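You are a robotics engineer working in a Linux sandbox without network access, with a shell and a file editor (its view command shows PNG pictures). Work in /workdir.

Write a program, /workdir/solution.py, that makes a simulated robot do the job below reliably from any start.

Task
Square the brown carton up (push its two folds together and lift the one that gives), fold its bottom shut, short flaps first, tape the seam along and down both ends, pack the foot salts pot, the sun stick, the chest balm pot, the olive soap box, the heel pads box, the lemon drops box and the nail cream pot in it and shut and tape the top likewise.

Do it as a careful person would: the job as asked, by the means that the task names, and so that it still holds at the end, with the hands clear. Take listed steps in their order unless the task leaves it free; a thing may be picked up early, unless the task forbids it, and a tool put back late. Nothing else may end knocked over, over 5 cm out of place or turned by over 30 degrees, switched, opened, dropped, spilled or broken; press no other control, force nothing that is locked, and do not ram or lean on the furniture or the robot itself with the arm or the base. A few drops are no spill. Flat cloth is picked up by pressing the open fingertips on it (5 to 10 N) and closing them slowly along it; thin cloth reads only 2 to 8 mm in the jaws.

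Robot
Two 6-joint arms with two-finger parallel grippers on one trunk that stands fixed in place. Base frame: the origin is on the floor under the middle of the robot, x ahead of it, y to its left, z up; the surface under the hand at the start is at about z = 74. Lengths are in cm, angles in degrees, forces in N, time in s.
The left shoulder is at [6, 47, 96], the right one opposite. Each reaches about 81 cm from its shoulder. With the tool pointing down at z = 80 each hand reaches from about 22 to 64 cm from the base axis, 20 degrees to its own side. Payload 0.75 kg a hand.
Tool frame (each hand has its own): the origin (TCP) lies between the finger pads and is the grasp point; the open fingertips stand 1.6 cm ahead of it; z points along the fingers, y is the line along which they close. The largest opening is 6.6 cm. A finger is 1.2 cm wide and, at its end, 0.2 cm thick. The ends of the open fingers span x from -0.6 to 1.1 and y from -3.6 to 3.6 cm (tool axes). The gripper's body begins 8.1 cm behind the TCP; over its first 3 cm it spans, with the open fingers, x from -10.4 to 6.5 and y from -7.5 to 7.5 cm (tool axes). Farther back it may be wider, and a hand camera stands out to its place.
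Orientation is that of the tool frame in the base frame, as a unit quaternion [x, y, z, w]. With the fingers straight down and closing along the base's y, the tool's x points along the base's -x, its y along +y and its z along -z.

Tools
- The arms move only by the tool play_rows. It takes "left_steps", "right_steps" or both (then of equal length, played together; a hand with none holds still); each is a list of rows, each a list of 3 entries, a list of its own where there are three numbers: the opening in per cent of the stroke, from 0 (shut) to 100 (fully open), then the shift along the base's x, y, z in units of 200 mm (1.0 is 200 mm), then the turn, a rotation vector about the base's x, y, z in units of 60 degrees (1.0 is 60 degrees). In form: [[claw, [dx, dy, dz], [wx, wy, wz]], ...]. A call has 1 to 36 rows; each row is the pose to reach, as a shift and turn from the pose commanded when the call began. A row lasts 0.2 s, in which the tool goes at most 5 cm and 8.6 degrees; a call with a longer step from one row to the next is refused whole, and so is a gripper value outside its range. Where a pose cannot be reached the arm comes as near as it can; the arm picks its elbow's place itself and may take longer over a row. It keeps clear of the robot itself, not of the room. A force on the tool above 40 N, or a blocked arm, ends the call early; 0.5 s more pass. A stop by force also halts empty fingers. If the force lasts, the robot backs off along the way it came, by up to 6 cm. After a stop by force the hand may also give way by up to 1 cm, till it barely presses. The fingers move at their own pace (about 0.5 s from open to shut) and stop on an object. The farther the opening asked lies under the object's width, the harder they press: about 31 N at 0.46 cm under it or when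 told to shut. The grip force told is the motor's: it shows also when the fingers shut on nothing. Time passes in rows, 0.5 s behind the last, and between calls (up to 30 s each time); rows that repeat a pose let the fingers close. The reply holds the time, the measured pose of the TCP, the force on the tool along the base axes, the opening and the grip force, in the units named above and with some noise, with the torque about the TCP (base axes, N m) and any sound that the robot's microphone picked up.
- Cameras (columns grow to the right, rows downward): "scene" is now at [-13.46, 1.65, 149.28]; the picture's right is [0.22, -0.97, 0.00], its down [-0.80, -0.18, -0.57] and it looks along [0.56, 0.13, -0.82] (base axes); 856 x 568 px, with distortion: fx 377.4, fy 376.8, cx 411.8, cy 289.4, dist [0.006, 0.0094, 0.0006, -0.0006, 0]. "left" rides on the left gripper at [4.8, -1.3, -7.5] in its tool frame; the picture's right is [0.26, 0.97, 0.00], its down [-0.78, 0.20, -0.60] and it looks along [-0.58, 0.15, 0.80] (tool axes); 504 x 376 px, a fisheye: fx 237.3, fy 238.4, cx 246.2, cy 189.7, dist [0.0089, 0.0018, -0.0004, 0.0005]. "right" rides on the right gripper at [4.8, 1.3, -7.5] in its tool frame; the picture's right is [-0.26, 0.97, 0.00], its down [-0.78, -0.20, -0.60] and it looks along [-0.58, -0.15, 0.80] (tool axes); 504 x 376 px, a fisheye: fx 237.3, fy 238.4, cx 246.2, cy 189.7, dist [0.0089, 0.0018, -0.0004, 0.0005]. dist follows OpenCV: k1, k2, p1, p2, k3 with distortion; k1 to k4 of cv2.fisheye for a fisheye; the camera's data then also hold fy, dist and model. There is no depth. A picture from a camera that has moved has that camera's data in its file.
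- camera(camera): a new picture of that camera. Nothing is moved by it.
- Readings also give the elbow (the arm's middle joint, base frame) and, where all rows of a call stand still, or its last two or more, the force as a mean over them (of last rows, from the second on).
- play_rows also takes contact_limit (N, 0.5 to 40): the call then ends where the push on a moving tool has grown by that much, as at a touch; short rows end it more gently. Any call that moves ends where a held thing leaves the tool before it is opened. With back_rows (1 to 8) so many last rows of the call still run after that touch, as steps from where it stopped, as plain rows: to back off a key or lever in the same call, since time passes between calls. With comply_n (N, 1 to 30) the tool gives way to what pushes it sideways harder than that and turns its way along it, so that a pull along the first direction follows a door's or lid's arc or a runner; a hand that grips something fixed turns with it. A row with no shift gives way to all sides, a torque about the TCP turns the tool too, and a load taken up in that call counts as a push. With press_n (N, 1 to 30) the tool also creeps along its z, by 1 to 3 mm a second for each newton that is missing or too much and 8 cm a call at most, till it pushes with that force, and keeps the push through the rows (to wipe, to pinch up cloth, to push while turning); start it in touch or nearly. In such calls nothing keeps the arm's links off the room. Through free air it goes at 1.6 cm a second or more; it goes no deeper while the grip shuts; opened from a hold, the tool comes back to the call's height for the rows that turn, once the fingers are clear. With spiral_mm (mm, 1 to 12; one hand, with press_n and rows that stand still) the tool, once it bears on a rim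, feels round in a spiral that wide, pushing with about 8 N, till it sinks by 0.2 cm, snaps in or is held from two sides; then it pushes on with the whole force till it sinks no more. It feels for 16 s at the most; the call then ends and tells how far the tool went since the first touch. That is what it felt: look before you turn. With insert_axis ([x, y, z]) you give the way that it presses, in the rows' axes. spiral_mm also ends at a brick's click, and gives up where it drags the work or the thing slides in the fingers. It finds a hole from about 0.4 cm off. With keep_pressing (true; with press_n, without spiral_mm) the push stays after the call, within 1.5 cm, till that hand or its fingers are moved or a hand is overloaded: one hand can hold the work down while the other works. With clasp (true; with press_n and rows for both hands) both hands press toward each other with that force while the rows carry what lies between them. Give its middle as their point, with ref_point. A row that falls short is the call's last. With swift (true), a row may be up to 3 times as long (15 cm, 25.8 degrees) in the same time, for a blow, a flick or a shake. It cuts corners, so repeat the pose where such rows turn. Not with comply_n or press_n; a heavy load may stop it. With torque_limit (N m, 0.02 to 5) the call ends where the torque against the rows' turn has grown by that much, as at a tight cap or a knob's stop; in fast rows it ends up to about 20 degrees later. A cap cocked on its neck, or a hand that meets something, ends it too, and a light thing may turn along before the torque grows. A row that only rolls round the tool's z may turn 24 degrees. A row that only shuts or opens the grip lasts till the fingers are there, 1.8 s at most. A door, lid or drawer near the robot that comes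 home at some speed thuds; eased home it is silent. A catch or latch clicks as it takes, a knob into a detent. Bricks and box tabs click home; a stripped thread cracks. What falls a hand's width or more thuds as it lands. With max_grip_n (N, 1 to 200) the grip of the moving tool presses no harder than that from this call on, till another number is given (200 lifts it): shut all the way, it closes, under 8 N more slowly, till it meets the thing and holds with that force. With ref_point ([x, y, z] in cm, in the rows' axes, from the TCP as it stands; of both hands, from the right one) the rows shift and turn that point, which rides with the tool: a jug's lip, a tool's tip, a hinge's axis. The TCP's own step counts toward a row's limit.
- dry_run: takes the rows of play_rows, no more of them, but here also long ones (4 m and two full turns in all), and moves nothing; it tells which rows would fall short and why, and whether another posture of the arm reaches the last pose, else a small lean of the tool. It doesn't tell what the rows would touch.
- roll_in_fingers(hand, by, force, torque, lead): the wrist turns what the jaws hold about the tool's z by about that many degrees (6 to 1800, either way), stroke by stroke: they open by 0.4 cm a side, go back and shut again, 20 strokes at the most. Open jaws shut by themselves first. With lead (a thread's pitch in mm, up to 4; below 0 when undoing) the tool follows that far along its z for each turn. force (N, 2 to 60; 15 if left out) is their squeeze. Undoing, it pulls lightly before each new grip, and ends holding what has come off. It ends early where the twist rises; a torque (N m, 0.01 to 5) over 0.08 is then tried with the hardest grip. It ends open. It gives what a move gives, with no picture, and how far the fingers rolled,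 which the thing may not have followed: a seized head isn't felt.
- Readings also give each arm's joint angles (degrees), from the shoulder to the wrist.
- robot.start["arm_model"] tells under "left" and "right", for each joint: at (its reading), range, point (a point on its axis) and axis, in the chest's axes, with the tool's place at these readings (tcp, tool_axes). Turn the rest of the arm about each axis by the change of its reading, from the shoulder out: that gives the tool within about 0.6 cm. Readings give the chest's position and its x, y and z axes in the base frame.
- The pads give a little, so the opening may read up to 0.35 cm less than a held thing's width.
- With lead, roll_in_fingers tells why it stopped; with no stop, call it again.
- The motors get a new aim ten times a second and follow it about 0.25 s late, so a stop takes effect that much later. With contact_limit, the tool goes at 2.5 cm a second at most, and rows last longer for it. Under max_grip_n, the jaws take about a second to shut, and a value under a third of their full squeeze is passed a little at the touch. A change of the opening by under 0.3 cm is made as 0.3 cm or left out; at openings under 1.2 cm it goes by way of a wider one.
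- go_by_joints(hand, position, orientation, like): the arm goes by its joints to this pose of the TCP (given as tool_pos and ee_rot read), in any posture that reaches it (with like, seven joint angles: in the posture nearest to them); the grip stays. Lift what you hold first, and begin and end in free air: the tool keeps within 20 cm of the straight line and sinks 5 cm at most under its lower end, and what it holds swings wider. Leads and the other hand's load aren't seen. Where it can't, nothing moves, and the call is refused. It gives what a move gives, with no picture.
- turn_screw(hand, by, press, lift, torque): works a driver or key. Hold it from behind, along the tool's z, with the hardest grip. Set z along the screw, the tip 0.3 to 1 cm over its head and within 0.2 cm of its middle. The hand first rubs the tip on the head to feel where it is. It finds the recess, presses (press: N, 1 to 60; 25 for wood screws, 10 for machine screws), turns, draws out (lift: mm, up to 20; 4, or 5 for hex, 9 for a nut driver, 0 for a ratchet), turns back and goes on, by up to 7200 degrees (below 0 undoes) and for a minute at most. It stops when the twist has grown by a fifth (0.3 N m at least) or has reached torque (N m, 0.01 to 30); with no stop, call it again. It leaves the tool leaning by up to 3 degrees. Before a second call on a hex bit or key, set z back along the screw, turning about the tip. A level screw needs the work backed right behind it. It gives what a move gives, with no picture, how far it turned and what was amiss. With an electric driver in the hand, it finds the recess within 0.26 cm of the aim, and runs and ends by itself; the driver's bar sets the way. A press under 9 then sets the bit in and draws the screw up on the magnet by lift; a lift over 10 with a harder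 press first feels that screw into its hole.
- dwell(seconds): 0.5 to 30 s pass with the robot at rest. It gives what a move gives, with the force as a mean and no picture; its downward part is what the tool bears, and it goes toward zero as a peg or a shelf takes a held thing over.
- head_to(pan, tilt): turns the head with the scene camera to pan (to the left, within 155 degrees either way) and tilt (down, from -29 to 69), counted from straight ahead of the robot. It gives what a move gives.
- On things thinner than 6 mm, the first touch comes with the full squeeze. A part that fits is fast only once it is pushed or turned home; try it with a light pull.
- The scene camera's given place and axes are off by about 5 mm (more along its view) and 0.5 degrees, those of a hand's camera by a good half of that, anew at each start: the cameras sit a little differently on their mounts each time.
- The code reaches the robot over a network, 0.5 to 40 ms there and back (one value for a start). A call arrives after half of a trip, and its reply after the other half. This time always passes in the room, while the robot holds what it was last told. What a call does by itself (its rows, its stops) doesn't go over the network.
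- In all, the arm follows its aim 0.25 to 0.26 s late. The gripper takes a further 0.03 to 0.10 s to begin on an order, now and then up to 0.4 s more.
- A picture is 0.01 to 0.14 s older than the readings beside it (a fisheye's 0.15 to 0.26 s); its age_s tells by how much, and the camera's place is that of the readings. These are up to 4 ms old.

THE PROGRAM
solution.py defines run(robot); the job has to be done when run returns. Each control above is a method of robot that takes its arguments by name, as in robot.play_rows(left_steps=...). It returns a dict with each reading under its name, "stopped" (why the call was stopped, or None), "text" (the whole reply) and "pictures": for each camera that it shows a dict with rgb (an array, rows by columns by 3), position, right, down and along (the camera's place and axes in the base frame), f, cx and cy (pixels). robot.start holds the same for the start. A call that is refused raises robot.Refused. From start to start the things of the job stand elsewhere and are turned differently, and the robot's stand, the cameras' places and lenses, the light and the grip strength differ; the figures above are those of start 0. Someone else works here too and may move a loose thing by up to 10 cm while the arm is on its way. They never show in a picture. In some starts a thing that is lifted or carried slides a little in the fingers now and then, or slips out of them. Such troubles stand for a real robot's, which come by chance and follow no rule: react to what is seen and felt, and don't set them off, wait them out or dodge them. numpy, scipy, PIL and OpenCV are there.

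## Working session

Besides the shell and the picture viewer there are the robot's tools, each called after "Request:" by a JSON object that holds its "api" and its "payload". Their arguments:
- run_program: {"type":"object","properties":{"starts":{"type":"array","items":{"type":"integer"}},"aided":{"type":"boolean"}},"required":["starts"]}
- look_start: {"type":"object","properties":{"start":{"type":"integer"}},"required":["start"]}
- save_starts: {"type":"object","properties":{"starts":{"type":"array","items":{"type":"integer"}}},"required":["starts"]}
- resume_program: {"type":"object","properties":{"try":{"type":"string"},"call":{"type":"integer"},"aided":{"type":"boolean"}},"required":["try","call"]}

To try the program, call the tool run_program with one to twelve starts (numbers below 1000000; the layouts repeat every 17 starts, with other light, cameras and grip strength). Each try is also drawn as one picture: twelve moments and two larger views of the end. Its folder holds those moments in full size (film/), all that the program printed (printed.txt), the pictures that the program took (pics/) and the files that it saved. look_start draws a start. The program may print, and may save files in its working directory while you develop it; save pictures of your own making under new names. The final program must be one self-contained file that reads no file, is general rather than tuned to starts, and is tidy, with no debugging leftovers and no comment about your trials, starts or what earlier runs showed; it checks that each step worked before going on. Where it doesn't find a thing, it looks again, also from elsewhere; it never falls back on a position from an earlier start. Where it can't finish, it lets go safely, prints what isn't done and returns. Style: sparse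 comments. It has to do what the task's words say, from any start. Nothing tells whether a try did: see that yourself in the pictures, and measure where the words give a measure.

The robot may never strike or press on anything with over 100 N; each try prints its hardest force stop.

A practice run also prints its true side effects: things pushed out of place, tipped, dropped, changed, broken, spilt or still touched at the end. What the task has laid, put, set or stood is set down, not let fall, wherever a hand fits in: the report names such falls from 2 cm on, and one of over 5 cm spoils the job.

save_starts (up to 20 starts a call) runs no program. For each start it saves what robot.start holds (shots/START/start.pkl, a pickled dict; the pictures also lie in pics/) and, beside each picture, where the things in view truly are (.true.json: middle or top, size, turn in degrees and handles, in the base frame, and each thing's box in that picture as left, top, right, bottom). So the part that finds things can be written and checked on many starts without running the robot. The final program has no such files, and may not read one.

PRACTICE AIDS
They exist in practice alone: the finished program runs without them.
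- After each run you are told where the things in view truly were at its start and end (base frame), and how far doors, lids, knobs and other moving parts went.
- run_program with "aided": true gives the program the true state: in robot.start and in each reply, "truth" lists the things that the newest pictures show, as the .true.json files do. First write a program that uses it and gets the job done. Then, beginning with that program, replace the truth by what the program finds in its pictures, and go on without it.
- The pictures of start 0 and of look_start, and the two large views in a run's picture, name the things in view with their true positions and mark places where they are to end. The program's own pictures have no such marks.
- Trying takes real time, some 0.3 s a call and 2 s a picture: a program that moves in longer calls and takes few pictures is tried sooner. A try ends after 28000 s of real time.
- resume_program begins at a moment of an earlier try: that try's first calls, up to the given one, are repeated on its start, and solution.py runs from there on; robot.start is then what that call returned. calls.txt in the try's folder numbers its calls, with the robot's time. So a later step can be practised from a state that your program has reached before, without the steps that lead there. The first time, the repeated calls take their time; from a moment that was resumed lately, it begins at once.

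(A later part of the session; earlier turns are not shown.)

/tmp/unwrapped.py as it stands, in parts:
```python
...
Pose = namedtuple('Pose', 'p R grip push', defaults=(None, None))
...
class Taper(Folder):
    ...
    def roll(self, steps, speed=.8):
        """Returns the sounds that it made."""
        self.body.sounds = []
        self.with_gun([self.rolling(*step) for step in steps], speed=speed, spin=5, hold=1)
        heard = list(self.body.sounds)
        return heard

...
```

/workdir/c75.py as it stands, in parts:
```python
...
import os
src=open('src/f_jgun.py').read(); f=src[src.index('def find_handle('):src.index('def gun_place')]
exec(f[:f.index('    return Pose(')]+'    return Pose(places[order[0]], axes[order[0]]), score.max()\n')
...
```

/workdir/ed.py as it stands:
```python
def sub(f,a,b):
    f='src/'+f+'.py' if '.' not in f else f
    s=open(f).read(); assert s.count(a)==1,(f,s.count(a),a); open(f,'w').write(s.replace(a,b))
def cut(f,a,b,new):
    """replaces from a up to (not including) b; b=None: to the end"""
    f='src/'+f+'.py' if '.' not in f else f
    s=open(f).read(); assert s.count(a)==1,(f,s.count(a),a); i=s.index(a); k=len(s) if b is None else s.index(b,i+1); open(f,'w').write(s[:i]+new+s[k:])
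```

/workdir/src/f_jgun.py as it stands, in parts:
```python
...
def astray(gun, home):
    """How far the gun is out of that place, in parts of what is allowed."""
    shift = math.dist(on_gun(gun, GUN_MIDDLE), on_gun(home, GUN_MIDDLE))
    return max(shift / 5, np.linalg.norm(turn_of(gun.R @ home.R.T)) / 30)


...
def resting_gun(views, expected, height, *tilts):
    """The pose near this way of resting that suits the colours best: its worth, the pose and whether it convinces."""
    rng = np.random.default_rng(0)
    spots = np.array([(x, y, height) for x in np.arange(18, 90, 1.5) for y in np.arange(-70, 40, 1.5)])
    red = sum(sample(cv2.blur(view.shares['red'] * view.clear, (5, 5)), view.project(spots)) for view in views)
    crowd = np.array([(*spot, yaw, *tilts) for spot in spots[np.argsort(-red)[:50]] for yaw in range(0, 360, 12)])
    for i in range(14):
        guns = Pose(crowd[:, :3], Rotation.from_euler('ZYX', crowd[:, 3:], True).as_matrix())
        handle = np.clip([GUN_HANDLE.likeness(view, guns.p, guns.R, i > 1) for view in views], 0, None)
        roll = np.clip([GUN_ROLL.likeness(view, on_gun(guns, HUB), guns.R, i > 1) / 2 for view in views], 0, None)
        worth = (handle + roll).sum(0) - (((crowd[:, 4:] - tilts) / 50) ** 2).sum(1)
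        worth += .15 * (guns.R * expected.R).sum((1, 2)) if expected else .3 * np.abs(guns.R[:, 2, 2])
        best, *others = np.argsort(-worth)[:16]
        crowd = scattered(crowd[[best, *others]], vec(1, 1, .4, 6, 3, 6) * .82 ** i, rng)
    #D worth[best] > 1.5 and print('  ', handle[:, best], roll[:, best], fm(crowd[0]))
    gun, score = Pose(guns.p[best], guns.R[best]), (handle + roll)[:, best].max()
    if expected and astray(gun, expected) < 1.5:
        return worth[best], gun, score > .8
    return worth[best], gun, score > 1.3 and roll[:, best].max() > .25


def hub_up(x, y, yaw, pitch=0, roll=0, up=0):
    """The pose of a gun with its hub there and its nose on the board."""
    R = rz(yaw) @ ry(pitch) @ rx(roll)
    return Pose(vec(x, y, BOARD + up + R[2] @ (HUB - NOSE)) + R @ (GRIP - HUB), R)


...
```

View /workdir/v/a.png

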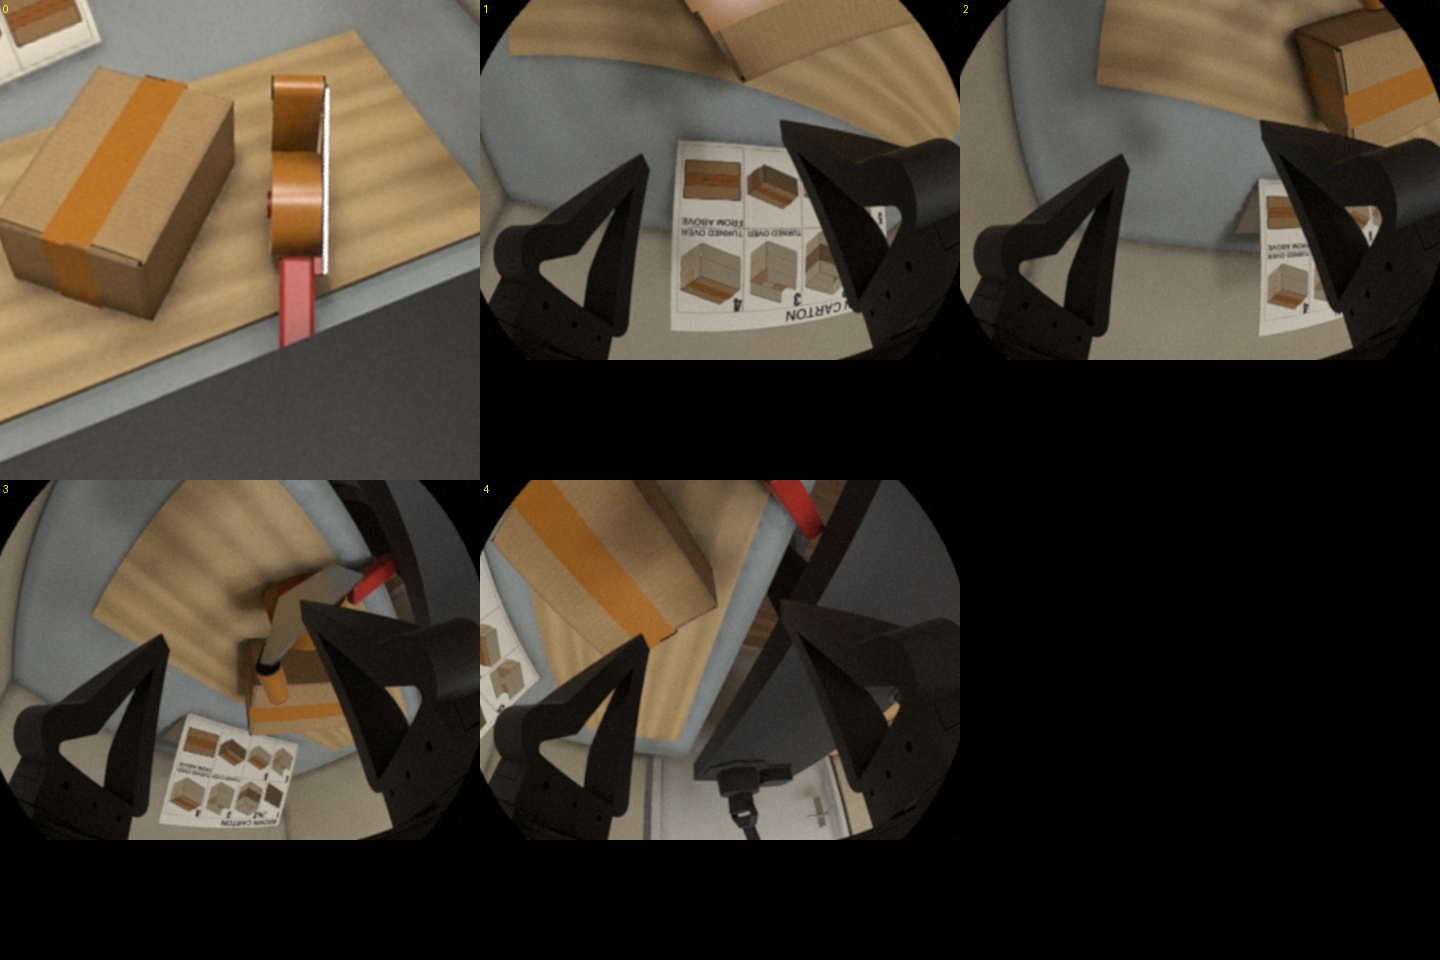

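```bash
cd /workdir && cat src/h_goods.py; sed -n 1,110p src/f_items.py
```

```text
# ---------------------------------------------------------------- moving the goods

Move = namedtuple('Move', 'worth arm hold put rise swing', defaults=(0,))
GENTLE, FIRM = {'max_grip_n': 12}, {'max_grip_n': 200}

# In the order of packing: the place across and along the carton, the hand's heading, and the turn of its grip.
PLACES = {'chest balm pot': (-4, .7, 145, 0), 'nail cream pot': (4.6, -.5, -21, 0),
          'lemon drops box': (-3.6, -6.4, 223, 90), 'heel pads box': (-3.9, 7.3, 131, 0),
          'foot salts pot': (3.4, -7.2, -48, 0), 'olive soap box': (2.8, 5.7, 75, 0), 'sun stick': (.1, -3, -90, 0)}
LEANING, OVER_THE_FLAPS = ry(-30) @ DOWN, 18


def packing_holds(item):
    end, spin = np.sign(item.axes[2, 2]), PLACES[item.name][3]
    turns = [ry(90 - 90 * end) @ rz(spin + more) @ LEANING for more in range(0, 360, 15 if item.round else 180)]
    return [tip_at(end * (item.size[2] / 2 - 1.4) * Z + R[:, 2], R, min(STROKE, item.width(R) + 3)) for R in turns]


def held_at(item, hold, swing=0):
    """The tool's pose for a hold. Fingers that are swung a little aslant turn the item as they shut."""
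    return hold._replace(p=item.centre + item.axes @ hold.p, R=rz(swing) @ item.axes @ hold.R)


def pick_way(pick):
    z = pick.R[:, 2]
    return [shifted(pick, -8 * z), pick, shifted(pick, 5 * unit(2 * Z - z))]


class Porter(Bench):
    def leeway(self, arm, way, blocks, least=.2):
        """The room that the arm has along a way, in cm; its joints' room counts too."""
        for q in sorted(arm.postures(way[1], 3), key=room, reverse=True):
            if gap(padded(arm.balls(q, way[1].grip)), blocks) < least:
                break
            (before, a), (after, b) = arm.follow(q, way[:1]), arm.follow(q, way[2:])
            if min(a, b) > 3:
                return min(a / 6, b / 6, gap(padded(np.vstack([arm.balls(p, way[1].grip) for p in before + after])), blocks))
        return -1

    def picks(self, item, arm, swing):
        """The best way to take an item at each pitch and depth, with its worth."""
        blocks, found = self.body.obstacles(item.name), []
        for pitch, worth, holds in item.holds():
            options = []
            for hold in holds:
                pick = held_at(item, hold, swing)
                if pick.R[2, 2] < -.05 and abs(pick.R[2, 1]) < .6:
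                    leeway = self.leeway(arm, pick_way(pick), blocks)
                    if leeway > .2:
                        options.append((worth + min(leeway, 1.5) + min(hold.grip - item.width(hold.R), 2.5) / 2 - 2 * abs(pick.R[2, 1])
                                        - np.abs(arm.posture(pick, arm.q) - arm.q).max() / 600, pitch, hold))
            found += sorted(options, key=lambda option: -option[0])[:1]
        return sorted(found, key=lambda option: -option[0])

    def put_at(self, item, hold, R, place, loose=1.8):
        """The tool's pose that sets an item down there, with the tool turned so."""
        axes = R @ hold.R.T
        centre = vec(*place, self.floor(vec(*place, 0)) + np.abs(axes[2]) @ item.size / 2)
        return Pose(centre + axes @ hold.p, R, min(STROKE, item.width(hold.R) + loose))

    def is_stored(self, item):
        x, y, _ = item.centre
        aside = abs(y - self.board[1]) > 39 or (y - self.board[1] > 33 and abs(x - self.board[0]) > 9.5)
        return item.tilt < 1 and aside and math.hypot(x - 6, abs(y) - 47) < 52

    def free_places(self, item, arm, xs, ys):
        others = [block for name, block in self.body.things.items() if name != item.name]
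        places = [rz(self.board[2])[:2, :2] @ (x, y * arm.sign) + self.board[:2] for y in ys for x in xs]
        return [place for place in places if 25 < place[0] < 54 and gap(vec((*place, 77, 5)), others) > 0]

    def packing_hold(self, item):
        """The right hand's best hold on a standing item that lets it go into the carton, if there is one."""
        blocks, best, most = self.body.obstacles(item.name), None, .5
        for hold in packing_holds(item) if item.tilt < 1 else ():
            leeway = self.leeway(self.right, pick_way(held_at(item, hold)), blocks, most)
            if most < min(leeway, 2):
                best, most = hold, min(leeway, 2)
        return best

    def plan_move(self, item, stands, swing):
        """Stands the item at one of an arm's stands, handy for packing if it can; else puts it by to take it anew."""
        moves, blocks = [], self.body.obstacles(item.name)
        for arm in (self.left, self.right):
            if item.centre[1] * arm.sign < -14:
                continue
            spare = self.free_places(item, arm, (6, 9, 3, 12, 0, -8, -11), (26, 29, 32, 23, 36, 40, 52))
            ends = [(0, 0, stands(arm)), (180, .3, stands(arm)), (90, 5, spare), (-90, 5, spare)]
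            ends += [(0, 2.5, spare), (180, 2.8, spare)] * (item.tilt > 1)
            for (worth, pitch, hold), (quarter, cost, places) in itertools.product(self.picks(item, arm, swing), ends):
                lean, worth = wrap(pitch - quarter), worth - cost - .5 * (arm is self.right)
                for place, heading in itertools.product(places, (0, 180, 90, -90, 45, -45, 135, -135)):
                    if abs(lean) > 75 or any(move.worth >= worth for move in moves):
                        break
                    put = self.put_at(item, hold, rz(heading) @ ry(lean) @ DOWN, place)
                    if self.leeway(arm, [shifted(put, 7 * Z), put], blocks, .5) > .5:
                        handy = quarter % 180 or place[1] > 20 or self.packing_hold(item.held(put, hold))
                        moves.append(Move(worth - 1.5 * (not handy), arm, hold, put, 7, swing))
        return max(moves, key=lambda move: move.worth, default=None)

    def carrying(self, arm):
        return len(arm.holds) > 0 and arm.opening > arm.span - .7

    def take(self, item, move):
        body, arm, hold = self.body, move.arm, move.hold
        planned = held_at(item, hold, move.swing)
        body.travel(arm, pick_way(planned)[0], pick_way(planned)[1:])
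        body.settle(arm)
        if not item.track(self.look(arm)):
            raise Failed(f'the {item.name} is not where it was')
        above, pick, lifted = pick_way(held_at(item, hold, move.swing))
        if not body.move(arm, [between(above, pick, .4), pick], speed=1, options=GENTLE):
            raise Failed(f'the hand met something at the {item.name}')
        if math.dist(arm.pose.p, pick.p) < 1.5:
            body.settle(arm, within=.3)
        body.grip(arm, 0)
        if abs(arm.opening - item.width(hold.R)) > .8:
            raise Failed(f'the hand missed the {item.name}')
        del body.things[item.name]
        arm.span, arm.holds = arm.opening, carried(item.balls(), Pose(-hold.p @ hold.R, hold.R.T))
        body.move(arm, lifted._replace(grip=0), speed=2)

    def bring(self, item, move):
        """Carries the item to above its place; returns the hand's view there and the hold that it shows."""
        body, arm = self.body, move.arm
        for again in (True, True, False):
            try:
                if self.carrying(arm):
                    body.travel(arm, shifted(move.put, move.rise * Z)._replace(grip=0), [move.put])
                break
            except Failed:
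                if not again:
                    raise
        if not self.carrying(arm):
            raise Failed(f'the {item.name} slipped')
        view = self.look(arm)
        hold = item.hold_seen(view, arm.pose, move.hold)  #D holdlog(self, item, arm, move.hold, hold)
        return view, hold

    def set_down(self, item, move, hold, put):
        """Lowers the item to its place and opens the fingers; they stay just above it."""
        body, arm = self.body, move.arm
        lowered = body.move(arm, shifted(put, 1.6 * Z)._replace(grip=0), speed=1)
        if not (lowered and math.dist(arm.pose.p, arm.aim.p) < 1.5 and self.carrying(arm)):
            body.move(arm, shifted(put, move.rise * Z)._replace(grip=0), speed=2)
            raise Failed(f'the {item.name} met something on its way down')
        body.settle(arm, within=.3)
        body.move(arm, shifted(put, -.15 * Z)._replace(grip=0), speed=.5, hold=1)
        body.grip(arm, put.grip)
        arm.empty()
        vars(item).update(vars(item.held(put, hold)))
        self.note(item)
        body.move(arm, [shifted(put, 2 * Z), shifted(put, 7 * Z)], speed=2)

    @contextlib.contextmanager
    def holding(self, item, move):
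        """Takes an item. After a mishap the hand puts it back if it can, and the goods are looked over."""
        self.park(self.body.other(move.arm))
        try:
            self.take(item, move)
            yield
        except Failed:
            with contextlib.suppress(Failed):
                if self.carrying(move.arm):
                    _, pick, lifted = pick_way(held_at(item, move.hold, move.swing)._replace(grip=0))
                    self.body.travel(move.arm, lifted, [pick])
                    self.body.move(move.arm, shifted(pick, .3 * Z), speed=1)
            item.lose(move.arm.tip if len(move.arm.holds) else item.centre)
            self.let_go(move.arm)
            self.take_stock()
            raise

    def shift(self, item, stands):
        move = next(filter(None, (self.plan_move(item, stands, swing) for swing in (0, 10, -10, 18, -18))), None)
        if move is None:
            item.lose(item.centre)
            raise Failed(f'no hand can take the {item.name}')
        with self.holding(item, move):
            hold, planned = self.bring(item, move)[1], item.held(move.put, move.hold)
            R = planned.axes @ hold.R
            way = [move.arm.aim, self.put_at(item, hold, R, planned.centre[:2])]
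            if self.leeway(move.arm, way, self.body.obstacles(), 0) <= 0:
                R = move.put.R
            self.set_down(item, move, hold, self.put_at(item, hold, R, planned.centre[:2]))

    def let_go(self, arm):
        """Backs off after a mishap. What is still held is lowered till it stands."""
        body = self.body
        if self.carrying(arm):
            drop = min(gap(carried(arm.holds, arm.pose), body.furniture[:2]), 30)
            body.move(arm, shifted(arm.pose, -drop * Z), speed=.5, options={'contact_limit': 8})
        body.move(arm, arm.aim._replace(grip=STROKE, push=None))
        arm.empty()
        for back in pick_way(arm.aim)[::-2]:
            if arm.follow(arm.q, [back])[1] > 0 and body.move(arm, back, speed=2):
                break

    def persevere(self, item, done, step, tries=6):
        """Takes steps with an item till it is done; says whether it is."""
        for _ in range(tries):
            try:
                if not item.known:
                    self.find(item)
                if not done(item):
                    step(item)
                if done(item):
                    return True
            except Failed as trouble:
                print(f'Once more: {trouble}.')
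        return False

    def store(self, item):
        self.shift(item, lambda arm: self.free_places(item, arm, range(13, -17, -2), (42, 51.5)) +
                   self.free_places(item, arm, (13, 11, -11, -13), (34.5,)))

    def clear_bench(self):
        """Stands all the goods out of the carton's way."""
        for look in (True, True, False):
            if look:
                self.take_stock()
            farthest_first = sorted(self.items, key=lambda item: -item.centre[0] if item.views else 0)
            left = [item for item in farthest_first if not self.persevere(item, self.is_stored, self.store, 4)]
        if left:
            raise Failed(f'the {left[0].name} could not be cleared out of the way')


# ---------------------------------------------------------------- finding the goods

HUES = {'blue': [(-.65, -.75), (-.9, -.95), (-1.15, -1.1)], 'purple': [(-.03, -.7), (.1, -.9), (.28, -1.2)],
        'pink': [(.38, -.4), (.6, -.55), (.42, -.66)], 'green': [(-.36, .33), (-.55, .3)],
        'yellow': [(.05, .75), (-.05, 1.05), (.15, 1.1)], 'orange': [(.65, .65), (.5, .5), (.7, .85)],
        'red': [(.65, -.15), (1, -.05), (1.4, .1)], 'white': [(-.2, -.3)],
        'grey': [(-.39, -.45)], 'wood': [(0, 0), (.1, .03), (-.1, -.08), (.25, .18)]}
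GAUDY = {'blue', 'purple', 'pink', 'green', 'yellow'}


def hue_maps(view, wood):
    """How far each pixel has each hue; wood is the board's own tone for this camera."""
    tone = view.tone - wood
    like = {name: np.max([np.exp(-((tone[..., 1] - a) ** 2 + (tone[..., 2] - b) ** 2) / .035) for a, b in hues], 0)
            for name, hues in HUES.items()}
    bright = np.clip((tone[..., 0] - .25) / .15, 0, 1)
    like['white'], like['grey'] = like['white'] + like['grey'] * bright, like['grey'] * (1 - bright)
    shaded = np.clip(-tone[..., 0] / .15, 0, 1) * np.clip((-.05 - tone[..., 1] - tone[..., 2]) / .08, 0, 1)
    like['white'], like['wood'] = like['white'] + .6 * like['wood'] * shaded, like['wood'] * (1 - .6 * shaded)
    total = sum(like.values()) + 1e-3
    return {name: (share / total).astype(np.float32) for name, share in like.items()}


def wood_tone(views, board):
    spots = np.array([(x, y, BOARD) for x in range(-12, 17, 2) for y in range(-44, 45, 2) if abs(y) > 19])
    spots = spots @ rz(board[2]).T + (*board[:2], 0)
    return np.median(np.vstack([sample(view.tone, view.project(spots))[sample(view.clear, view.project(spots)) > 0]
                                for view in views]), 0)


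def sample(image, pixels, outside=0):
    flat = pixels.reshape(-1, 2).astype(np.float32)
    grid = np.resize(flat, (len(flat) // 1000 + 1, 1000, 2))
    values = cv2.remap(image, grid, None, cv2.INTER_LINEAR, borderValue=(outside,) * 3)
    return values.reshape(-1, *image.shape[2:])[:len(flat)].reshape(*pixels.shape[:-1], *image.shape[2:])


def scattered(best, spread, rng):
    """The best rows so far, and a new crowd round them that favours the first ones."""
    return np.vstack([best, best[(len(best) * rng.random(150) ** 1.5).astype(int)] + rng.normal(0, spread, (150, 6))])


class Item:
    """A pot or a box. It is painted in bands, each (up to this share of its height, its hues)."""

    def __init__(self, name, size, mark, *bands):
        self.name, self.mark, self.round = name, mark, len(size) == 2
        self.size = vec(size[0], *size[-2:])
        self.centre = self.axes = self.lost_at = None
        self.views, self.known = [], False
        angles = np.arange(12) * 30
        ring = np.column_stack([cos(angles), sin(angles)]) if self.round else vec((1, 1), (-1, 1), (-1, -1), (1, -1))
        n = len(ring)
        self.corners = np.vstack([np.column_stack([ring, np.full(n, z)]) for z in (-1, 1)]) * self.size / 2
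        one, following = np.eye(2 * n), np.roll(np.arange(n), -1)
        low, high = one[:n], one[n:]
        across = (.5,) if self.round else (.12, .5, .88)
        ups = (.08, .25, .42, .58, .75, .92) if self.round else (.08, .3, .5, .7, .92)
        spots = [((1 - u) * ((1 - t) * low[i] + t * low[k]) + u * ((1 - t) * high[i] + t * high[k]), i, u)
                 for i, k in enumerate(following) for t in across for u in ups]
        spots += [(r * cap[i] + (1 - r) * cap.mean(0), n + u, u) for u, cap in enumerate((low, high))
                  for i in range(0, n, n // 4) for r in (.3, .8)]
        self.spots, self.spot_face, heights = map(np.array, zip(*spots))
        self.spot_band = np.searchsorted([band[0] for band in bands], heights)
        self.hues = [band[1:] for band in bands]
        self.rims = np.array([(i, k, i, n) for i, k in enumerate(following)]
                             + [(n + i, n + k, i, n + 1) for i, k in enumerate(following)]
                             + [(k, n + k, i, k) for i, k in enumerate(following)])
        sides = np.cross(self.corners[following] - self.corners[:n], Z) * self.size[2]
        cap = self.size[0] * self.size[1] * (.75 if self.round else 1)
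        self.faces = np.vstack([sides, -cap * Z, cap * Z])
        self.face_middles = np.vstack([(self.corners[:n] + self.corners[n + following]) / 2, np.outer((-.5, .5), self.size * Z)])

    @property
    def tilt(self):
        return math.degrees(math.acos(min(1, abs(self.axes[2, 2]))))

    def lose(self, near):
        self.views, self.known, self.lost_at = [], False, vec(*near[:2], 77)

    def block(self):
        return Block(self.centre, self.axes, self.size / 2 * ((.9, .9, 1) if self.round else 1))

    def held(self, tool, hold):
        """The item as it would be with the tool at that pose."""
        moved = copy.copy(self)
        moved.axes = tool.R @ hold.R.T
        moved.centre, moved.views = tool.p - moved.axes @ hold.p, []
        return moved

    def likeness(self, view, centres, axes, outline=True):
        """How well each of these poses explains a view: about 1 for the colour, and as much for the outline."""
        pixels = view.project(centres[:, None] + self.corners @ axes.transpose(0, 2, 1))
        eye = np.einsum('hi,hij->hj', view.p - centres, axes)
        distance = np.linalg.norm(eye, axis=1)
        facing = ((eye[:, None] - self.face_middles) * self.faces).sum(2) / distance[:, None]
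        area = facing.clip(0)[:, self.spot_face] / np.bincount(self.spot_face)[self.spot_face]
        at, painted = self.spots @ pixels, np.zeros(area.shape)
        for i, hues in enumerate(self.hues):
            painted[:, self.spot_band == i] = sample(view.hue(hues), at[:, self.spot_band == i], UNSEEN)
        nearness = distance.mean() / distance
        score = ((2 * painted - .9) * area).sum(1) * nearness ** 2 / (self.size[0] * self.size[2])
        if not outline:
            return score
        a, b = pixels[:, self.rims[:, 0]], pixels[:, self.rims[:, 1]]
        length = np.linalg.norm(b - a, axis=2) + 1e-6
        nx, ny = np.moveaxis((b - a)[..., ::-1] * (1, -1) / length[..., None], -1, 0)[..., None]
        length = length * (facing[:, self.rims[:, 2]] * facing[:, self.rims[:, 3]] < 0)
```

```bash
cd /workdir && cat src/dev.py mk2.py c83.py; sed -n 1,80p src/b_space.py
```

```text
import pickle, base64, zlib
np.set_printoptions(precision=2, suppress=True, linewidth=160)
def fm(v, n=1): return '(' + ','.join(f'{x:.{n}f}' for x in v) + ')'
say=print
def print(*a,**k):
    with open('log.txt','a') as o: say(*a,file=o,**k)
    if a and isinstance(a[0],str) and a[0][:4] in ('STOP','SHOR','Once'): say(*[str(x)[:90] for x in a])
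class Spy:
    """dev wrapper: keeps the newest truth, logs everything"""
    def __init__(s, robot): s.merge = None; s._r = robot; s.start = robot.start; s.Refused = robot.Refused; s.T = {}; s.last = robot.start; s.n = CALL0; s.tag = ''; s.note(robot.start)
    def note(s, r):
        if r.get('truth'): s.T = {t['name'].replace('brown carton ', ''): t for t in r['truth']}
        if s.merge is not None and r.get('truth'): s.merge.update(s.T)
        if 'time_s' in r: s.last = r
    def __getattr__(s, k):
        f = getattr(s._r, k)
        def g(**a):
            r = f(**a); s.n += 1; s.note(r)
            if r.get('stopped'): print('STOP', s.n, r['stopped'][:150])
            for key in r:
                if 'reach' in key: print('SHORT', s.n, key[:10], r[key])
            if k == 'camera':
                c = r['pictures'][a['camera']]
                with open('shots.pkl', 'ab') as o: pickle.dump((s.n, s.tag, a['camera'], {**c, 'rgb': cv2.imencode('.png', c['rgb'])[1]}, r.get('truth'), {k: v for k, v in s.last.items() if k not in ('pictures', 'text', 'truth')}), o)
            return r
        return g
def flatten(o,seen):
    if isinstance(o,(Spy,View)): return None
    if isinstance(o,tuple) and hasattr(o,'_fields'): return ('#T',type(o).__name__,[flatten(x,seen) for x in o])
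    if type(o).__name__ in globals() and hasattr(o,'__dict__') and not isinstance(o,np.ndarray):
        if id(o) in seen: return ('#R',id(o))
        seen.add(id(o)); return ('#O',type(o).__name__,id(o),{k:flatten(v,seen) for k,v in o.__dict__.items() if not callable(v)})
    if isinstance(o,dict): return {k:flatten(v,seen) for k,v in o.items()}
    if isinstance(o,(list,tuple)): return type(o)(flatten(x,seen) for x in o)
    return o
def unflatten(o,seen):
    if isinstance(o,tuple) and o and isinstance(o[0],str) and o[0][:1]=='#':
        if o[0]=='#T': return globals()[o[1]](*[unflatten(x,seen) for x in o[2]])
        if o[0]=='#R': return seen[o[1]]
        x=seen[o[2]]=object.__new__(globals()[o[1]]); x.__dict__.update({k:unflatten(v,seen) for k,v in o[3].items()}); return x
    if isinstance(o,dict): return {k:unflatten(v,seen) for k,v in o.items()}
    if isinstance(o,(list,tuple)): return type(o)(unflatten(x,seen) for x in o)
    return o
def save(j,name): pickle.dump((j.body.robot.n,flatten(j,set())),open(f'ck_{name}.pkl','wb'))
def restore(blob,robot):
    j=unflatten(pickle.loads(zlib.decompress(base64.b64decode(blob)))[1],{}); j.body.robot=robot; return j
def flaps(b):
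    return ' '.join(f"{''.join(w[0] for w in n.split()[:2])}={t['now']:.0f}" for n, t in sorted(b.robot.T.items()) if 'flap' in n)
def tbox(b, end='bottom'):
    T = b.robot.T; P = {k: vec(*T[f'{k} {end} flap']['pivot']) for k in ('left', 'right', 'front', 'back') if f'{k} {end} flap' in T}
    if 'left' in P and 'right' in P: c = (P['left'] + P['right']) / 2; n = unit((P['left'] - P['right']) * vec(1, 1, 0))
    else: c = (P['front'] + P['back']) / 2 - .4 * Z; n = unit(np.cross(Z, P['back'] - P['front']))
    return c, n * np.sign(n @ vec(-.5, 1, 0))
def guntrue(b):
    t = b.robot.T['red tape gun']; h = vec(*t['handles'][0]); d = unit(vec(*t['centre']) - h)
    w = unit(np.cross(d, -b.right.pose.R[:, 1])); u = turn(-10.2 * w) @ d; G = np.column_stack([u, np.cross(w, u), w])
    return h + 23.5 * u - 3.3 * G[:, 1], G
END='bottom'
def tcart(T):
    """true state from the truth list: walls and flaps"""
    s=''
    for n in ('left wall','right wall'):
        if n in T: s=f"a={T[n]['now']:.0f}"; break
    else:
        if 'back wall' in T: s=f"a={180-T['back wall']['now']:.0f}"
    s+=' '+' '.join(f"{''.join(w[0] for w in n.split()[:2])}={t['now']:.0f}" for n,t in sorted(T.items()) if 'flap' in n and (abs(t['now'])>1.5 or END in n))
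    if 'brown carton' in T: t=T['brown carton']; s+=f" C{t['centre']} y{t['yaw']} t{t['tilt']}"
    return s
def dev(j,tag,cam='scene'):
    r=j.body.robot; r.tag=tag; r.camera(camera=cam)
    print(r.n,tag,*[f"{a.side[0]}{fm(a.pose.p-a.aim.p)}o{a.opening:.1f}" for a in (j.left,j.right)],tcart(r.T),*j.body.sounds); j.body.sounds=[]
Job.dev=dev
_see=Folder.see_carton
def see_logged(j,*arms):
    r=j.body.robot; r.tag='seen'; r.merge={}; c=_see(j,*arms); T,r.merge=r.merge,None; print(r.n,'seen',fm(j.carton.numbers),f'{j.score:.0f} |',tcart(T)); arms or save(j,f'c{r.n}'); return c
Folder.see_carton=see_logged
def seen(j,*arms): return j.see_carton(*arms)
def gunlog(j,tag):
    r=j.body.robot; r.tag=str(tag); r.camera(camera='scene'); c=j.carton; a=j.right; h=j.gun_hold
    s=f'{r.n} {tag} read{fm((a.pose.p+a.pose.R@(-h.p@h.R)-c.top)@c.R)}'
    try:
        c1,n1=tbox(j.body,END)
        if 'left '+END+' flap' not in r.T and not ('front '+END+' flap' in r.T): raise KeyError
        j.tb=c1,n1
    except KeyError: c1,n1=getattr(j,'tb',(c.top,c.R[:,1]))
    if 'red tape gun' in r.T:
        o,G=guntrue(j.body); B=np.column_stack([np.cross(n1,Z),n1,Z]); u=G[:,0]@B; ut=G[:,0]@a.pose.R
        s+=f' true{fm((o-c1)@B)} lean{atan(-u[1],-u[2]):.0f} side{57*u[0]:.0f} droop{atan(ut[2],ut[0]):.0f} box{fm(((c1-c.top)@c.R)[:2])}'
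    print(s,flaps(j.body)[:17],*j.body.sounds); j.body.sounds=[]
_take=Body.take
def take_logged(s,reply):
    row=[]
    for h,a in s.arms.items():
        q=np.delete(vec(*reply[h+'_joint angles']),2); qc=min(inverse(h,a.sent.p,a.sent.R) or [q],key=lambda x:np.abs(wrap(x-q)).max())
        if h+'_ft_force' in reply: row.append((h,q,wrap(qc-q),vec(*reply[h+'_ft_force']),vec(*reply[h+'_wrist_torque']),a.aim.push))
    if isinstance(s.robot,Spy):
        with open('forces.pkl','ab') as o: pickle.dump((s.robot.n,reply['stopped'],row),o)
    return _take(s,reply)
Body.take=take_logged
_track=Item.track
def track_logged(it,view):
    was=it.centre; ok=_track(it,view); JOB and itemlog(JOB,it,was,ok); return ok
Item.track=track_logged; JOB=None
def itemlog(j,it,was,ok):
    r=j.body.robot; t=r.T.get(it.name); R=j.carton.R if j.carton else np.eye(3)
    print(r.n,it.name[:4],ok,f'{it.score:.2f}',fm(it.centre),'seen',fm((it.centre-was)@R),f'tilt{it.tilt:.0f}',*(['true',fm((vec(*t['centre'])+(CX,0,0)-was)@R),f"tilt{t['tilt']}"] if t else []))
CX=-.3
def cartonlog(j,c,score,views):
    r=j.body.robot; print(r.n,'carton',fm(c.numbers),f'{score:.0f}',r.T.get('inside',{}).get('top'),r.T.get('inside',{}).get('yaw'))
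def holdlog(j,it,arm,hold,h):
    r=j.body.robot; P=arm.pose; a,b=it.held(P,hold),it.held(P,h); t=r.T.get(it.name)
    print(r.n,'hold',it.name[:4],f'{it.score:.2f} o{arm.opening:.1f}',fm((b.centre-a.centre)@P.R),f'tilt{b.tilt:.0f}',*(['true',fm((vec(*t['centre'])+(CX,0,0)-a.centre)@P.R),f"tilt{t['tilt']}"] if t else []))
_pers=Porter.persevere
def pers(j,*a):
    ok=_pers(j,*a); save(j,f'c{j.body.robot.n}'); return ok
Porter.persevere=pers
def safe(f):
    def g(*a):
        try: return f(*a)
        except Exception as e: print('logger',f.__name__,repr(e))
    return g
itemlog,holdlog,cartonlog,gunlog,tcart=map(safe,(itemlog,holdlog,cartonlog,gunlog,tcart)); Job.dev=safe(dev)
_inspect=Bench.inspect
def inspect_logged(j,it,view):
    r=j.body.robot; r.tag='inspect'; ok=_inspect(j,it,view); t=r.T.get(it.name); print(r.n,'inspect',it.name[:4],ok,fm(it.centre),f'tilt{it.tilt:.0f}',*([t['centre'],t['tilt']] if t else [])); return ok
Bench.inspect=inspect_logged

def gunseen(j):
    t=j.body.robot.T.get('red tape gun'); g=j.gun
    print(j.body.robot.n,'gun',fm(g.p),fm(Rotation.from_matrix(g.R).as_euler('ZYX',True),0),f'astray {j.gun_astray():.2f}',*(['true',t['handles'][0],t['centre'],t['yaw'],t['tilt']] if t else []))
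gunseen=safe(gunseen)
def upgrade(j):
    for k in ('gun','gun_home'):
        g=getattr(j,k)
        if g is not None and not isinstance(g,Pose): setattr(j,k,Pose(rz(g[2])@GRIP+(g[0],g[1],0),rz(g[2])))
    j.gun_home=j.gun_home or j.gun
    return j
Job.gun_astray=lambda j: astray(j.gun,j.gun_home) if j.gun and j.gun_home else -1
import sys,glob,pickle,base64,zlib
# mk2.py [run start checkpoint]: solution.py = src/[a-y]_*.py + dev.py + e2.py
src=''.join(open(f).read() for f in sorted(glob.glob('src/[a-y]_*.py')))
import os,re
src=re.sub(r'(?m)^( *)#D ',r'\1',src).replace('  #D ','; ')
st='STATE=None\nCALL0=0\nFROM=None\n'
if len(sys.argv)>3:
    run=glob.glob(f'runs/{sys.argv[1].zfill(3)}_start{sys.argv[2]}')[0]; raw=open(f'{run}/ck_{sys.argv[3]}.pkl','rb').read(); n=pickle.loads(raw)[0]
    st=f'STATE={base64.b64encode(zlib.compress(raw))!r}\nCALL0={n}\nFROM={sys.argv[3]!r}\n'; print('resume',run[5:],n)
open('solution.py','w').write(src+open('src/dev.py').read()+st+f"UNTIL={os.environ.get('UNTIL',99)}\nHALT={os.environ.get('HALT',0)}\n"+open(os.environ.get('DRIVER','e2.py')).read())
from U import *
import sys,io,contextlib
from multiprocessing import Pool
def one(st):
    out=[]
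    with contextlib.redirect_stdout(io.StringIO()): j,V=load(141,st)
    N=sorted(V.F); sets=[(N[0],)]
    for n in N:
        if V.F[n][0]=='right' and V.F.get(n-1,[0])[0]=='scene' and n>300:
            v=V.plain(n)
            if v.p[2]<100 and math.dist(v.p[:2],j.gun_home.p[:2])<14: sets.append((n-1,n))
    for ns in sets:
        s=io.StringIO()
        with contextlib.redirect_stdout(s): t=time.time(); g=find_gun([V.plain(n) for n in ns],j.gun_home if len(ns)>1 else None)
        o=[l.split() for l in s.getvalue().splitlines() if 'outline' in l]
        out.append(f"{ns[0]}:{astray(g,j.gun_home):.2f}{'L' if g.R[2,2]<1 else ''} {float(o[0][2]):.0f}/{float(o[1][2]):.0f}" if g and o else f'{ns} {g}')
    return f'{st} '+'  '.join(out)+f' {time.time()-t:.1f}s'
with Pool(4) as p: say(*p.map(one,[44,46,*range(49,59)]),sep='\n')


# ---------------------------------------------------------------- clearance

TABLE, BOARD, BOOTH = 74.0, 74.9, 63
Block = namedtuple('Block', 'centre axes half')
CUBE = np.array(list(itertools.product((-1, 1), repeat=3)))
PALM = np.array([(x, y, -9.6, 1.5) for x in (-1, 1) for y in np.linspace(-5.8, 5.8, 6)] +
                [(3, 0, -9.6, 1.6), (5.1, 0, -8.4, 1.9), (-5, 0, -13.5, 1.6), (-8.4, 0, -12, 2.5), (-10, 0, -13.3, 2.5),
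                 (0, 0, -13, 3.2), (0, 0, -16.5, 3.4), (0, 0, -20, 3.8)])
FINGERS = np.array([(x * (.5 + .13 * d), y * (.1 + .2 * d), TIP - d, .1 + .2 * d)
                    for d in (.1, 1, 2, 3.2, 4.6, 6.4) for y in (1, -1) for x in (1, -1)])


def between_corners(low, high):
    return Block((vec(*low) + high) / 2, np.eye(3), (vec(*high) - low) / 2)


def furniture(middle):
    """Table, platform, the arms' feet and the booth's walls, for a booth round that y."""
    return [between_corners(*corners) for corners in (
        ((-50, -99, 0), (120, 99, TABLE)), ((-50, -99, 0), (18.8, 99, 83.3)),
        ((0, 40, 0), (13, 54, 99)), ((0, -54, 0), (13, -40, 99)),
        ((-50, middle + BOOTH - .5, 0), (120, 150, 200)), ((-50, -150, 0), (120, middle - BOOTH + .5, 200)))]


def hand_balls(pose, grip, fingers=True):
    """The hand as balls, each a row of its middle and radius."""
    balls = np.vstack([PALM, FINGERS + np.outer(np.sign(FINGERS[:, 1]), (0, grip / 2, 0, 0))]) if fingers else PALM
    return carried(balls, pose)


def carried(balls, pose):
    return np.column_stack([pose.p + balls[:, :3] @ pose.R.T, balls[:, 3]])


def padded(balls):
    """All but the fingers keep some more distance."""
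    return balls + np.outer(balls[:, 3] > 1.45, (0, 0, 0, .7))


def gap(balls, blocks):
    if not blocks:
        return np.inf
    centre, axes, half = map(np.array, zip(*blocks))
    d = np.abs((balls[:, :3] - centre[:, None]) @ axes) - half[:, None]
    return (np.sqrt((np.maximum(d, 0) ** 2).sum(2)) + np.minimum(d.max(2), 0) - balls[:, 3]).min()


def gap_between(a, b):
    return (cdist(a[:, :3], b[:, :3]) - a[:, 3:] - b[:, 3]).min()


def route(free, a, b, detour):
    """Joint postures from a to b between which the arm is free, or None. The detour is the last resort."""
    def clear(u, v):
        n = math.ceil(np.abs(v - u).max() / 2.5) + 1
        return all(free(u + (v - u) * i / n) for i in sorted(range(1, n), key=lambda i: -(i & -i)))

    def length(*way):
        return np.linalg.norm(np.diff([a, *way, b], axis=0) * (2, 2, 2, 1, 1, .5), axis=1).sum()

    if clear(a, b):
        return [b]
    rng = np.random.default_rng(0)
    spread = rng.uniform(6, 35, (500, 1)) * (1, 1, 1, 1.3, 1.3, 1.5)
    vias = a + (b - a) * rng.uniform(-.1, 1.1, (500, 1)).clip(0, 1) + rng.normal(0, spread)
    from_a, to_b = [], []
    for via in sorted(filter(free, [*vias, *detour]), key=length):
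        first, second = clear(a, via), clear(via, b)
        if first and second:
            return [via, b]
        from_a += [via] * first
        to_b += [via] * second
        if min(len(from_a), len(to_b)) > 15:
            break
    for u, v in sorted(itertools.product(from_a[:20], to_b[:20]), key=lambda pair: length(*pair)):
        if clear(u, v):
            return [u, v, b]
    way, rest = [a], [*from_a[:3], *filter(free, detour), *to_b[:3], b]
```

```bash
cd /workdir && grep -n "def roomiest" -A32 src/i_fold.py; grep -n "def approach" -A22 src/i_fold.py; grep -n "def pinch_way" -A8 src/*.py; grep -n "def tip_at" -A4 src/*.py; grep -n "def frame" -A6 src/a_geom.py; cat e4.py; ls runs/146_start55; cat runs/146_start55/printed.txt
```

```text
132:    def roomiest(self, arm, ways, enough=1.2, touched=('carton',), spare=lambda way: np.inf):
133-        """The first of these ways that leaves the arm enough room, else the one that leaves most."""
134-        blocks, best, most = self.body.obstacles(*touched), None, 0
135-        for way in ways:
136-            room_left = min(enough, spare(way))
137-            if room_left > most:
138-                room_left = min(room_left, self.leeway(arm, way, blocks, most))
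139-            if room_left > most:
140-                best, most = way, room_left
141-            if most == enough:
142-                break
143-        if best is None:
144-            raise Failed(f'the {arm.side} arm has no room at the {next(iter(touched))}')
145-        return best
146-
147-    def beside(self, flap, way):
148-        """The room between a hand that works on this flap and the other flaps."""
149-        others = [self.carton.flap_block(other) for other in range(4) if other != flap]
150-        return min(gap(hand_balls(pose, pose.grip), others) for pose in filled(way))
151-
152-    def approach(self, **ways):
153-        """Brings the hands to where their ways begin, from above if there is no plain route."""
154-        body = self.body
155-        for side, way in ways.items():
156-            try:
157-                body.travel(body.arms[side], way[0], way[1:])
158-            except Failed:
159-                body.travel(body.arms[side], shifted(way[0], 9 * Z), way)
160-                body.move(body.arms[side], way[0])
161-        body.settle(*(body.arms[side] for side in ways))
162-
163-    def open_out(self, fork, strength, rest=0):
164-        """Pushes the two folds together and swings the one that gives up and over, from the angle where it rests."""
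152:    def approach(self, **ways):
153-        """Brings the hands to where their ways begin, from above if there is no plain route."""
154-        body = self.body
155-        for side, way in ways.items():
156-            try:
157-                body.travel(body.arms[side], way[0], way[1:])
158-            except Failed:
159-                body.travel(body.arms[side], shifted(way[0], 9 * Z), way)
160-                body.move(body.arms[side], way[0])
161-        body.settle(*(body.arms[side] for side in ways))
162-
163-    def open_out(self, fork, strength, rest=0):
164-        """Pushes the two folds together and swings the one that gives up and over, from the angle where it rests."""
165-        body, F = self.body, rz(self.flat[2])
166-
167-        def tips(k, y, z, inward=0, up=0):
168-            grip = .25 if k > 0 else fork
169-            point = F @ (0, y + k * .4 * (grip + .4), z + .3 * (grip + .4)) + (*self.flat[:2], BOARD)
170-            return tip_at(point, F @ rx(-36 * k) @ DOWN, grip, (F @ (0, -k * inward * strength, up), TIP * Z))
171-
172-        def swing(angle, inward=0, up=0):
173-            pose = tips(-1, FOLD_B - 15 * cos(angle), 15 * sin(angle), inward, up)
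174-            return shifted(pose, 2.2 * pose.R[:, 2]) if rest else pose
src/i_fold.py:17:def pinch_way(pose, grip=4.5, back=8):
src/i_fold.py-18-    pose = pose._replace(grip=grip)
src/i_fold.py-19-    return [shifted(pose, -back * pose.R[:, 2]), pose]
src/i_fold.py-20-
src/i_fold.py-21-
src/i_fold.py-22-def on_flap(flap, bend, lean=0, along=0, radius=5.2, grip=0, tilt=None):
src/i_fold.py-23-    """Pinches a flap that is bent inward so far. Lean turns the hand in the flap's plane, tilt is its own bend."""
src/i_fold.py-24-    F = rz(90 * (flap - LEFT))
src/i_fold.py-25-    hinge = vec(along, (WIDE, LONG)[flap % 2], HINGES[flap] - HINGES[LEFT])
src/a_geom.py:85:def tip_at(point, R, grip=None, push=None):
src/a_geom.py-86-    return Pose(np.asarray(point, float) - TIP * R[:, 2], R, grip, push)
src/a_geom.py-87-
src/a_geom.py-88-
src/a_geom.py-89-def shifted(pose, by):
75:def frame(z, y):
76-    z = unit(z)
77-    y = unit(y - z * (y @ z))
78-    return np.column_stack([np.cross(y, z), y, z])
79-
80-
81-DOWN = frame(-Z, Y)
def run(robot):
    global END,JOB
    robot=Spy(robot); j=restore(STATE,robot); JOB=j
    b=j.body; arm=j.right
    b.hop(arm,arm.joints); j.seek_gun(); way=j.grasp_gun(j.retrieving_way)
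    for i,P in enumerate(way[3:-1]):
        for Q in ([between(arm.aim,P,.4),P] if i==0 else [P]):
            ok=b.move(arm,Q,speed=1.2,spin=5,options={'max_grip_n':20} if i<6 else FIRM); r=robot.last; robot.tag=str(i); robot.camera(camera='scene'); t=robot.T.get('red tape gun')
            if t:
                h,c=vec(*t['handles'][0]),vec(*t['centre']); d=unit(c-h)
                say(i,ok,fm(arm.pose.p),'err',fm(arm.pose.p-Q.p),f"o{arm.opening:.2f} g{r['right_grip_force']}",'h',fm((h-arm.pose.p)),'dir',fm(d,2),*b.sounds); b.sounds=[]
            if not ok: return
    j.leave_gun(way[-1]); say(j.gun_astray())
calls.txt
ck_c1002.pkl
ck_c809.pkl
ck_c844.pkl
ck_c871.pkl
ck_c905.pkl
ck_c953.pkl
ck_c980.pkl
ck_d1.6.pkl
ck_d1.pkl
film
film.png
forces.pkl
log.txt
pics
printed.txt
shots.pkl
solution.py
None
drop 1.6 849 (24.1,-34.1,77.8) (-21,0,0) (42.1,-11.7,43.8)
  -> None 864 0.09
drop 1 913 (26.1,-17.6,77.7) (-35,-27,-82) (42.1,-11.7,44.6)
STOP 933 stopped in row 32 (right hand): the force on the tool passed its limit at 57 N (the readin
STOP 940 stopped in row 3 (right hand): the force on the tool changed by as much as was asked; the 
Once more: the tape gun was stopped.
Once more: the tape gun is not where it was.
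Once more: the right arm has no room at the gun handle.
  -> the right arm has no room at the gun handle 1010 5.91
```

```bash
cd /workdir && cat ed.py && python - <<'E'
from ed import *
f='f_jgun'
import inspect
sub('src/f_jgun.py','''its worth, the pose and whether it convinces."""''','''its worth, the pose and the trust in it (1 is enough)."""''')
cut('src/f_jgun.py',"    gun, score = Pose(guns.p[best], guns.R[best])","def hub_up",'''    gun = Pose(guns.p[best], guns.R[best])
    *_, second, first = sorted([0, *(handle + roll)[:, best]])
    if expected and astray(gun, expected) < 1.5:
        return worth[best], gun, first / .8
    return worth[best], gun, max(first / 1.3, second / .7) * (roll[:, best].max() > .25)


''')
E
sed -n 50,66p src/f_jgun.py
```

```text
def sub(f,a,b):
    f='src/'+f+'.py' if '.' not in f else f
    s=open(f).read(); assert s.count(a)==1,(f,s.count(a),a); open(f,'w').write(s.replace(a,b))
def cut(f,a,b,new):
    """replaces from a up to (not including) b; b=None: to the end"""
    f='src/'+f+'.py' if '.' not in f else f
    s=open(f).read(); assert s.count(a)==1,(f,s.count(a),a); i=s.index(a); k=len(s) if b is None else s.index(b,i+1); open(f,'w').write(s[:i]+new+s[k:])
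        worth += .15 * (guns.R * expected.R).sum((1, 2)) if expected else .3 * np.abs(guns.R[:, 2, 2])
        best, *others = np.argsort(-worth)[:16]
        crowd = scattered(crowd[[best, *others]], vec(1, 1, .4, 6, 3, 6) * .82 ** i, rng)
    #D worth[best] > 1.5 and print('  ', handle[:, best], roll[:, best], fm(crowd[0]))
    gun = Pose(guns.p[best], guns.R[best])
    *_, second, first = sorted([0, *(handle + roll)[:, best]])
    if expected and astray(gun, expected) < 1.5:
        return worth[best], gun, first / .8
    return worth[best], gun, max(first / 1.3, second / .7) * (roll[:, best].max() > .25)


def hub_up(x, y, yaw, pitch=0, roll=0, up=0):
    """The pose of a gun with its hub there and its nose on the board."""
    R = rz(yaw) @ ry(pitch) @ rx(roll)
    return Pose(vec(x, y, BOARD + up + R[2] @ (HUB - NOSE)) + R @ (GRIP - HUB), R)
```

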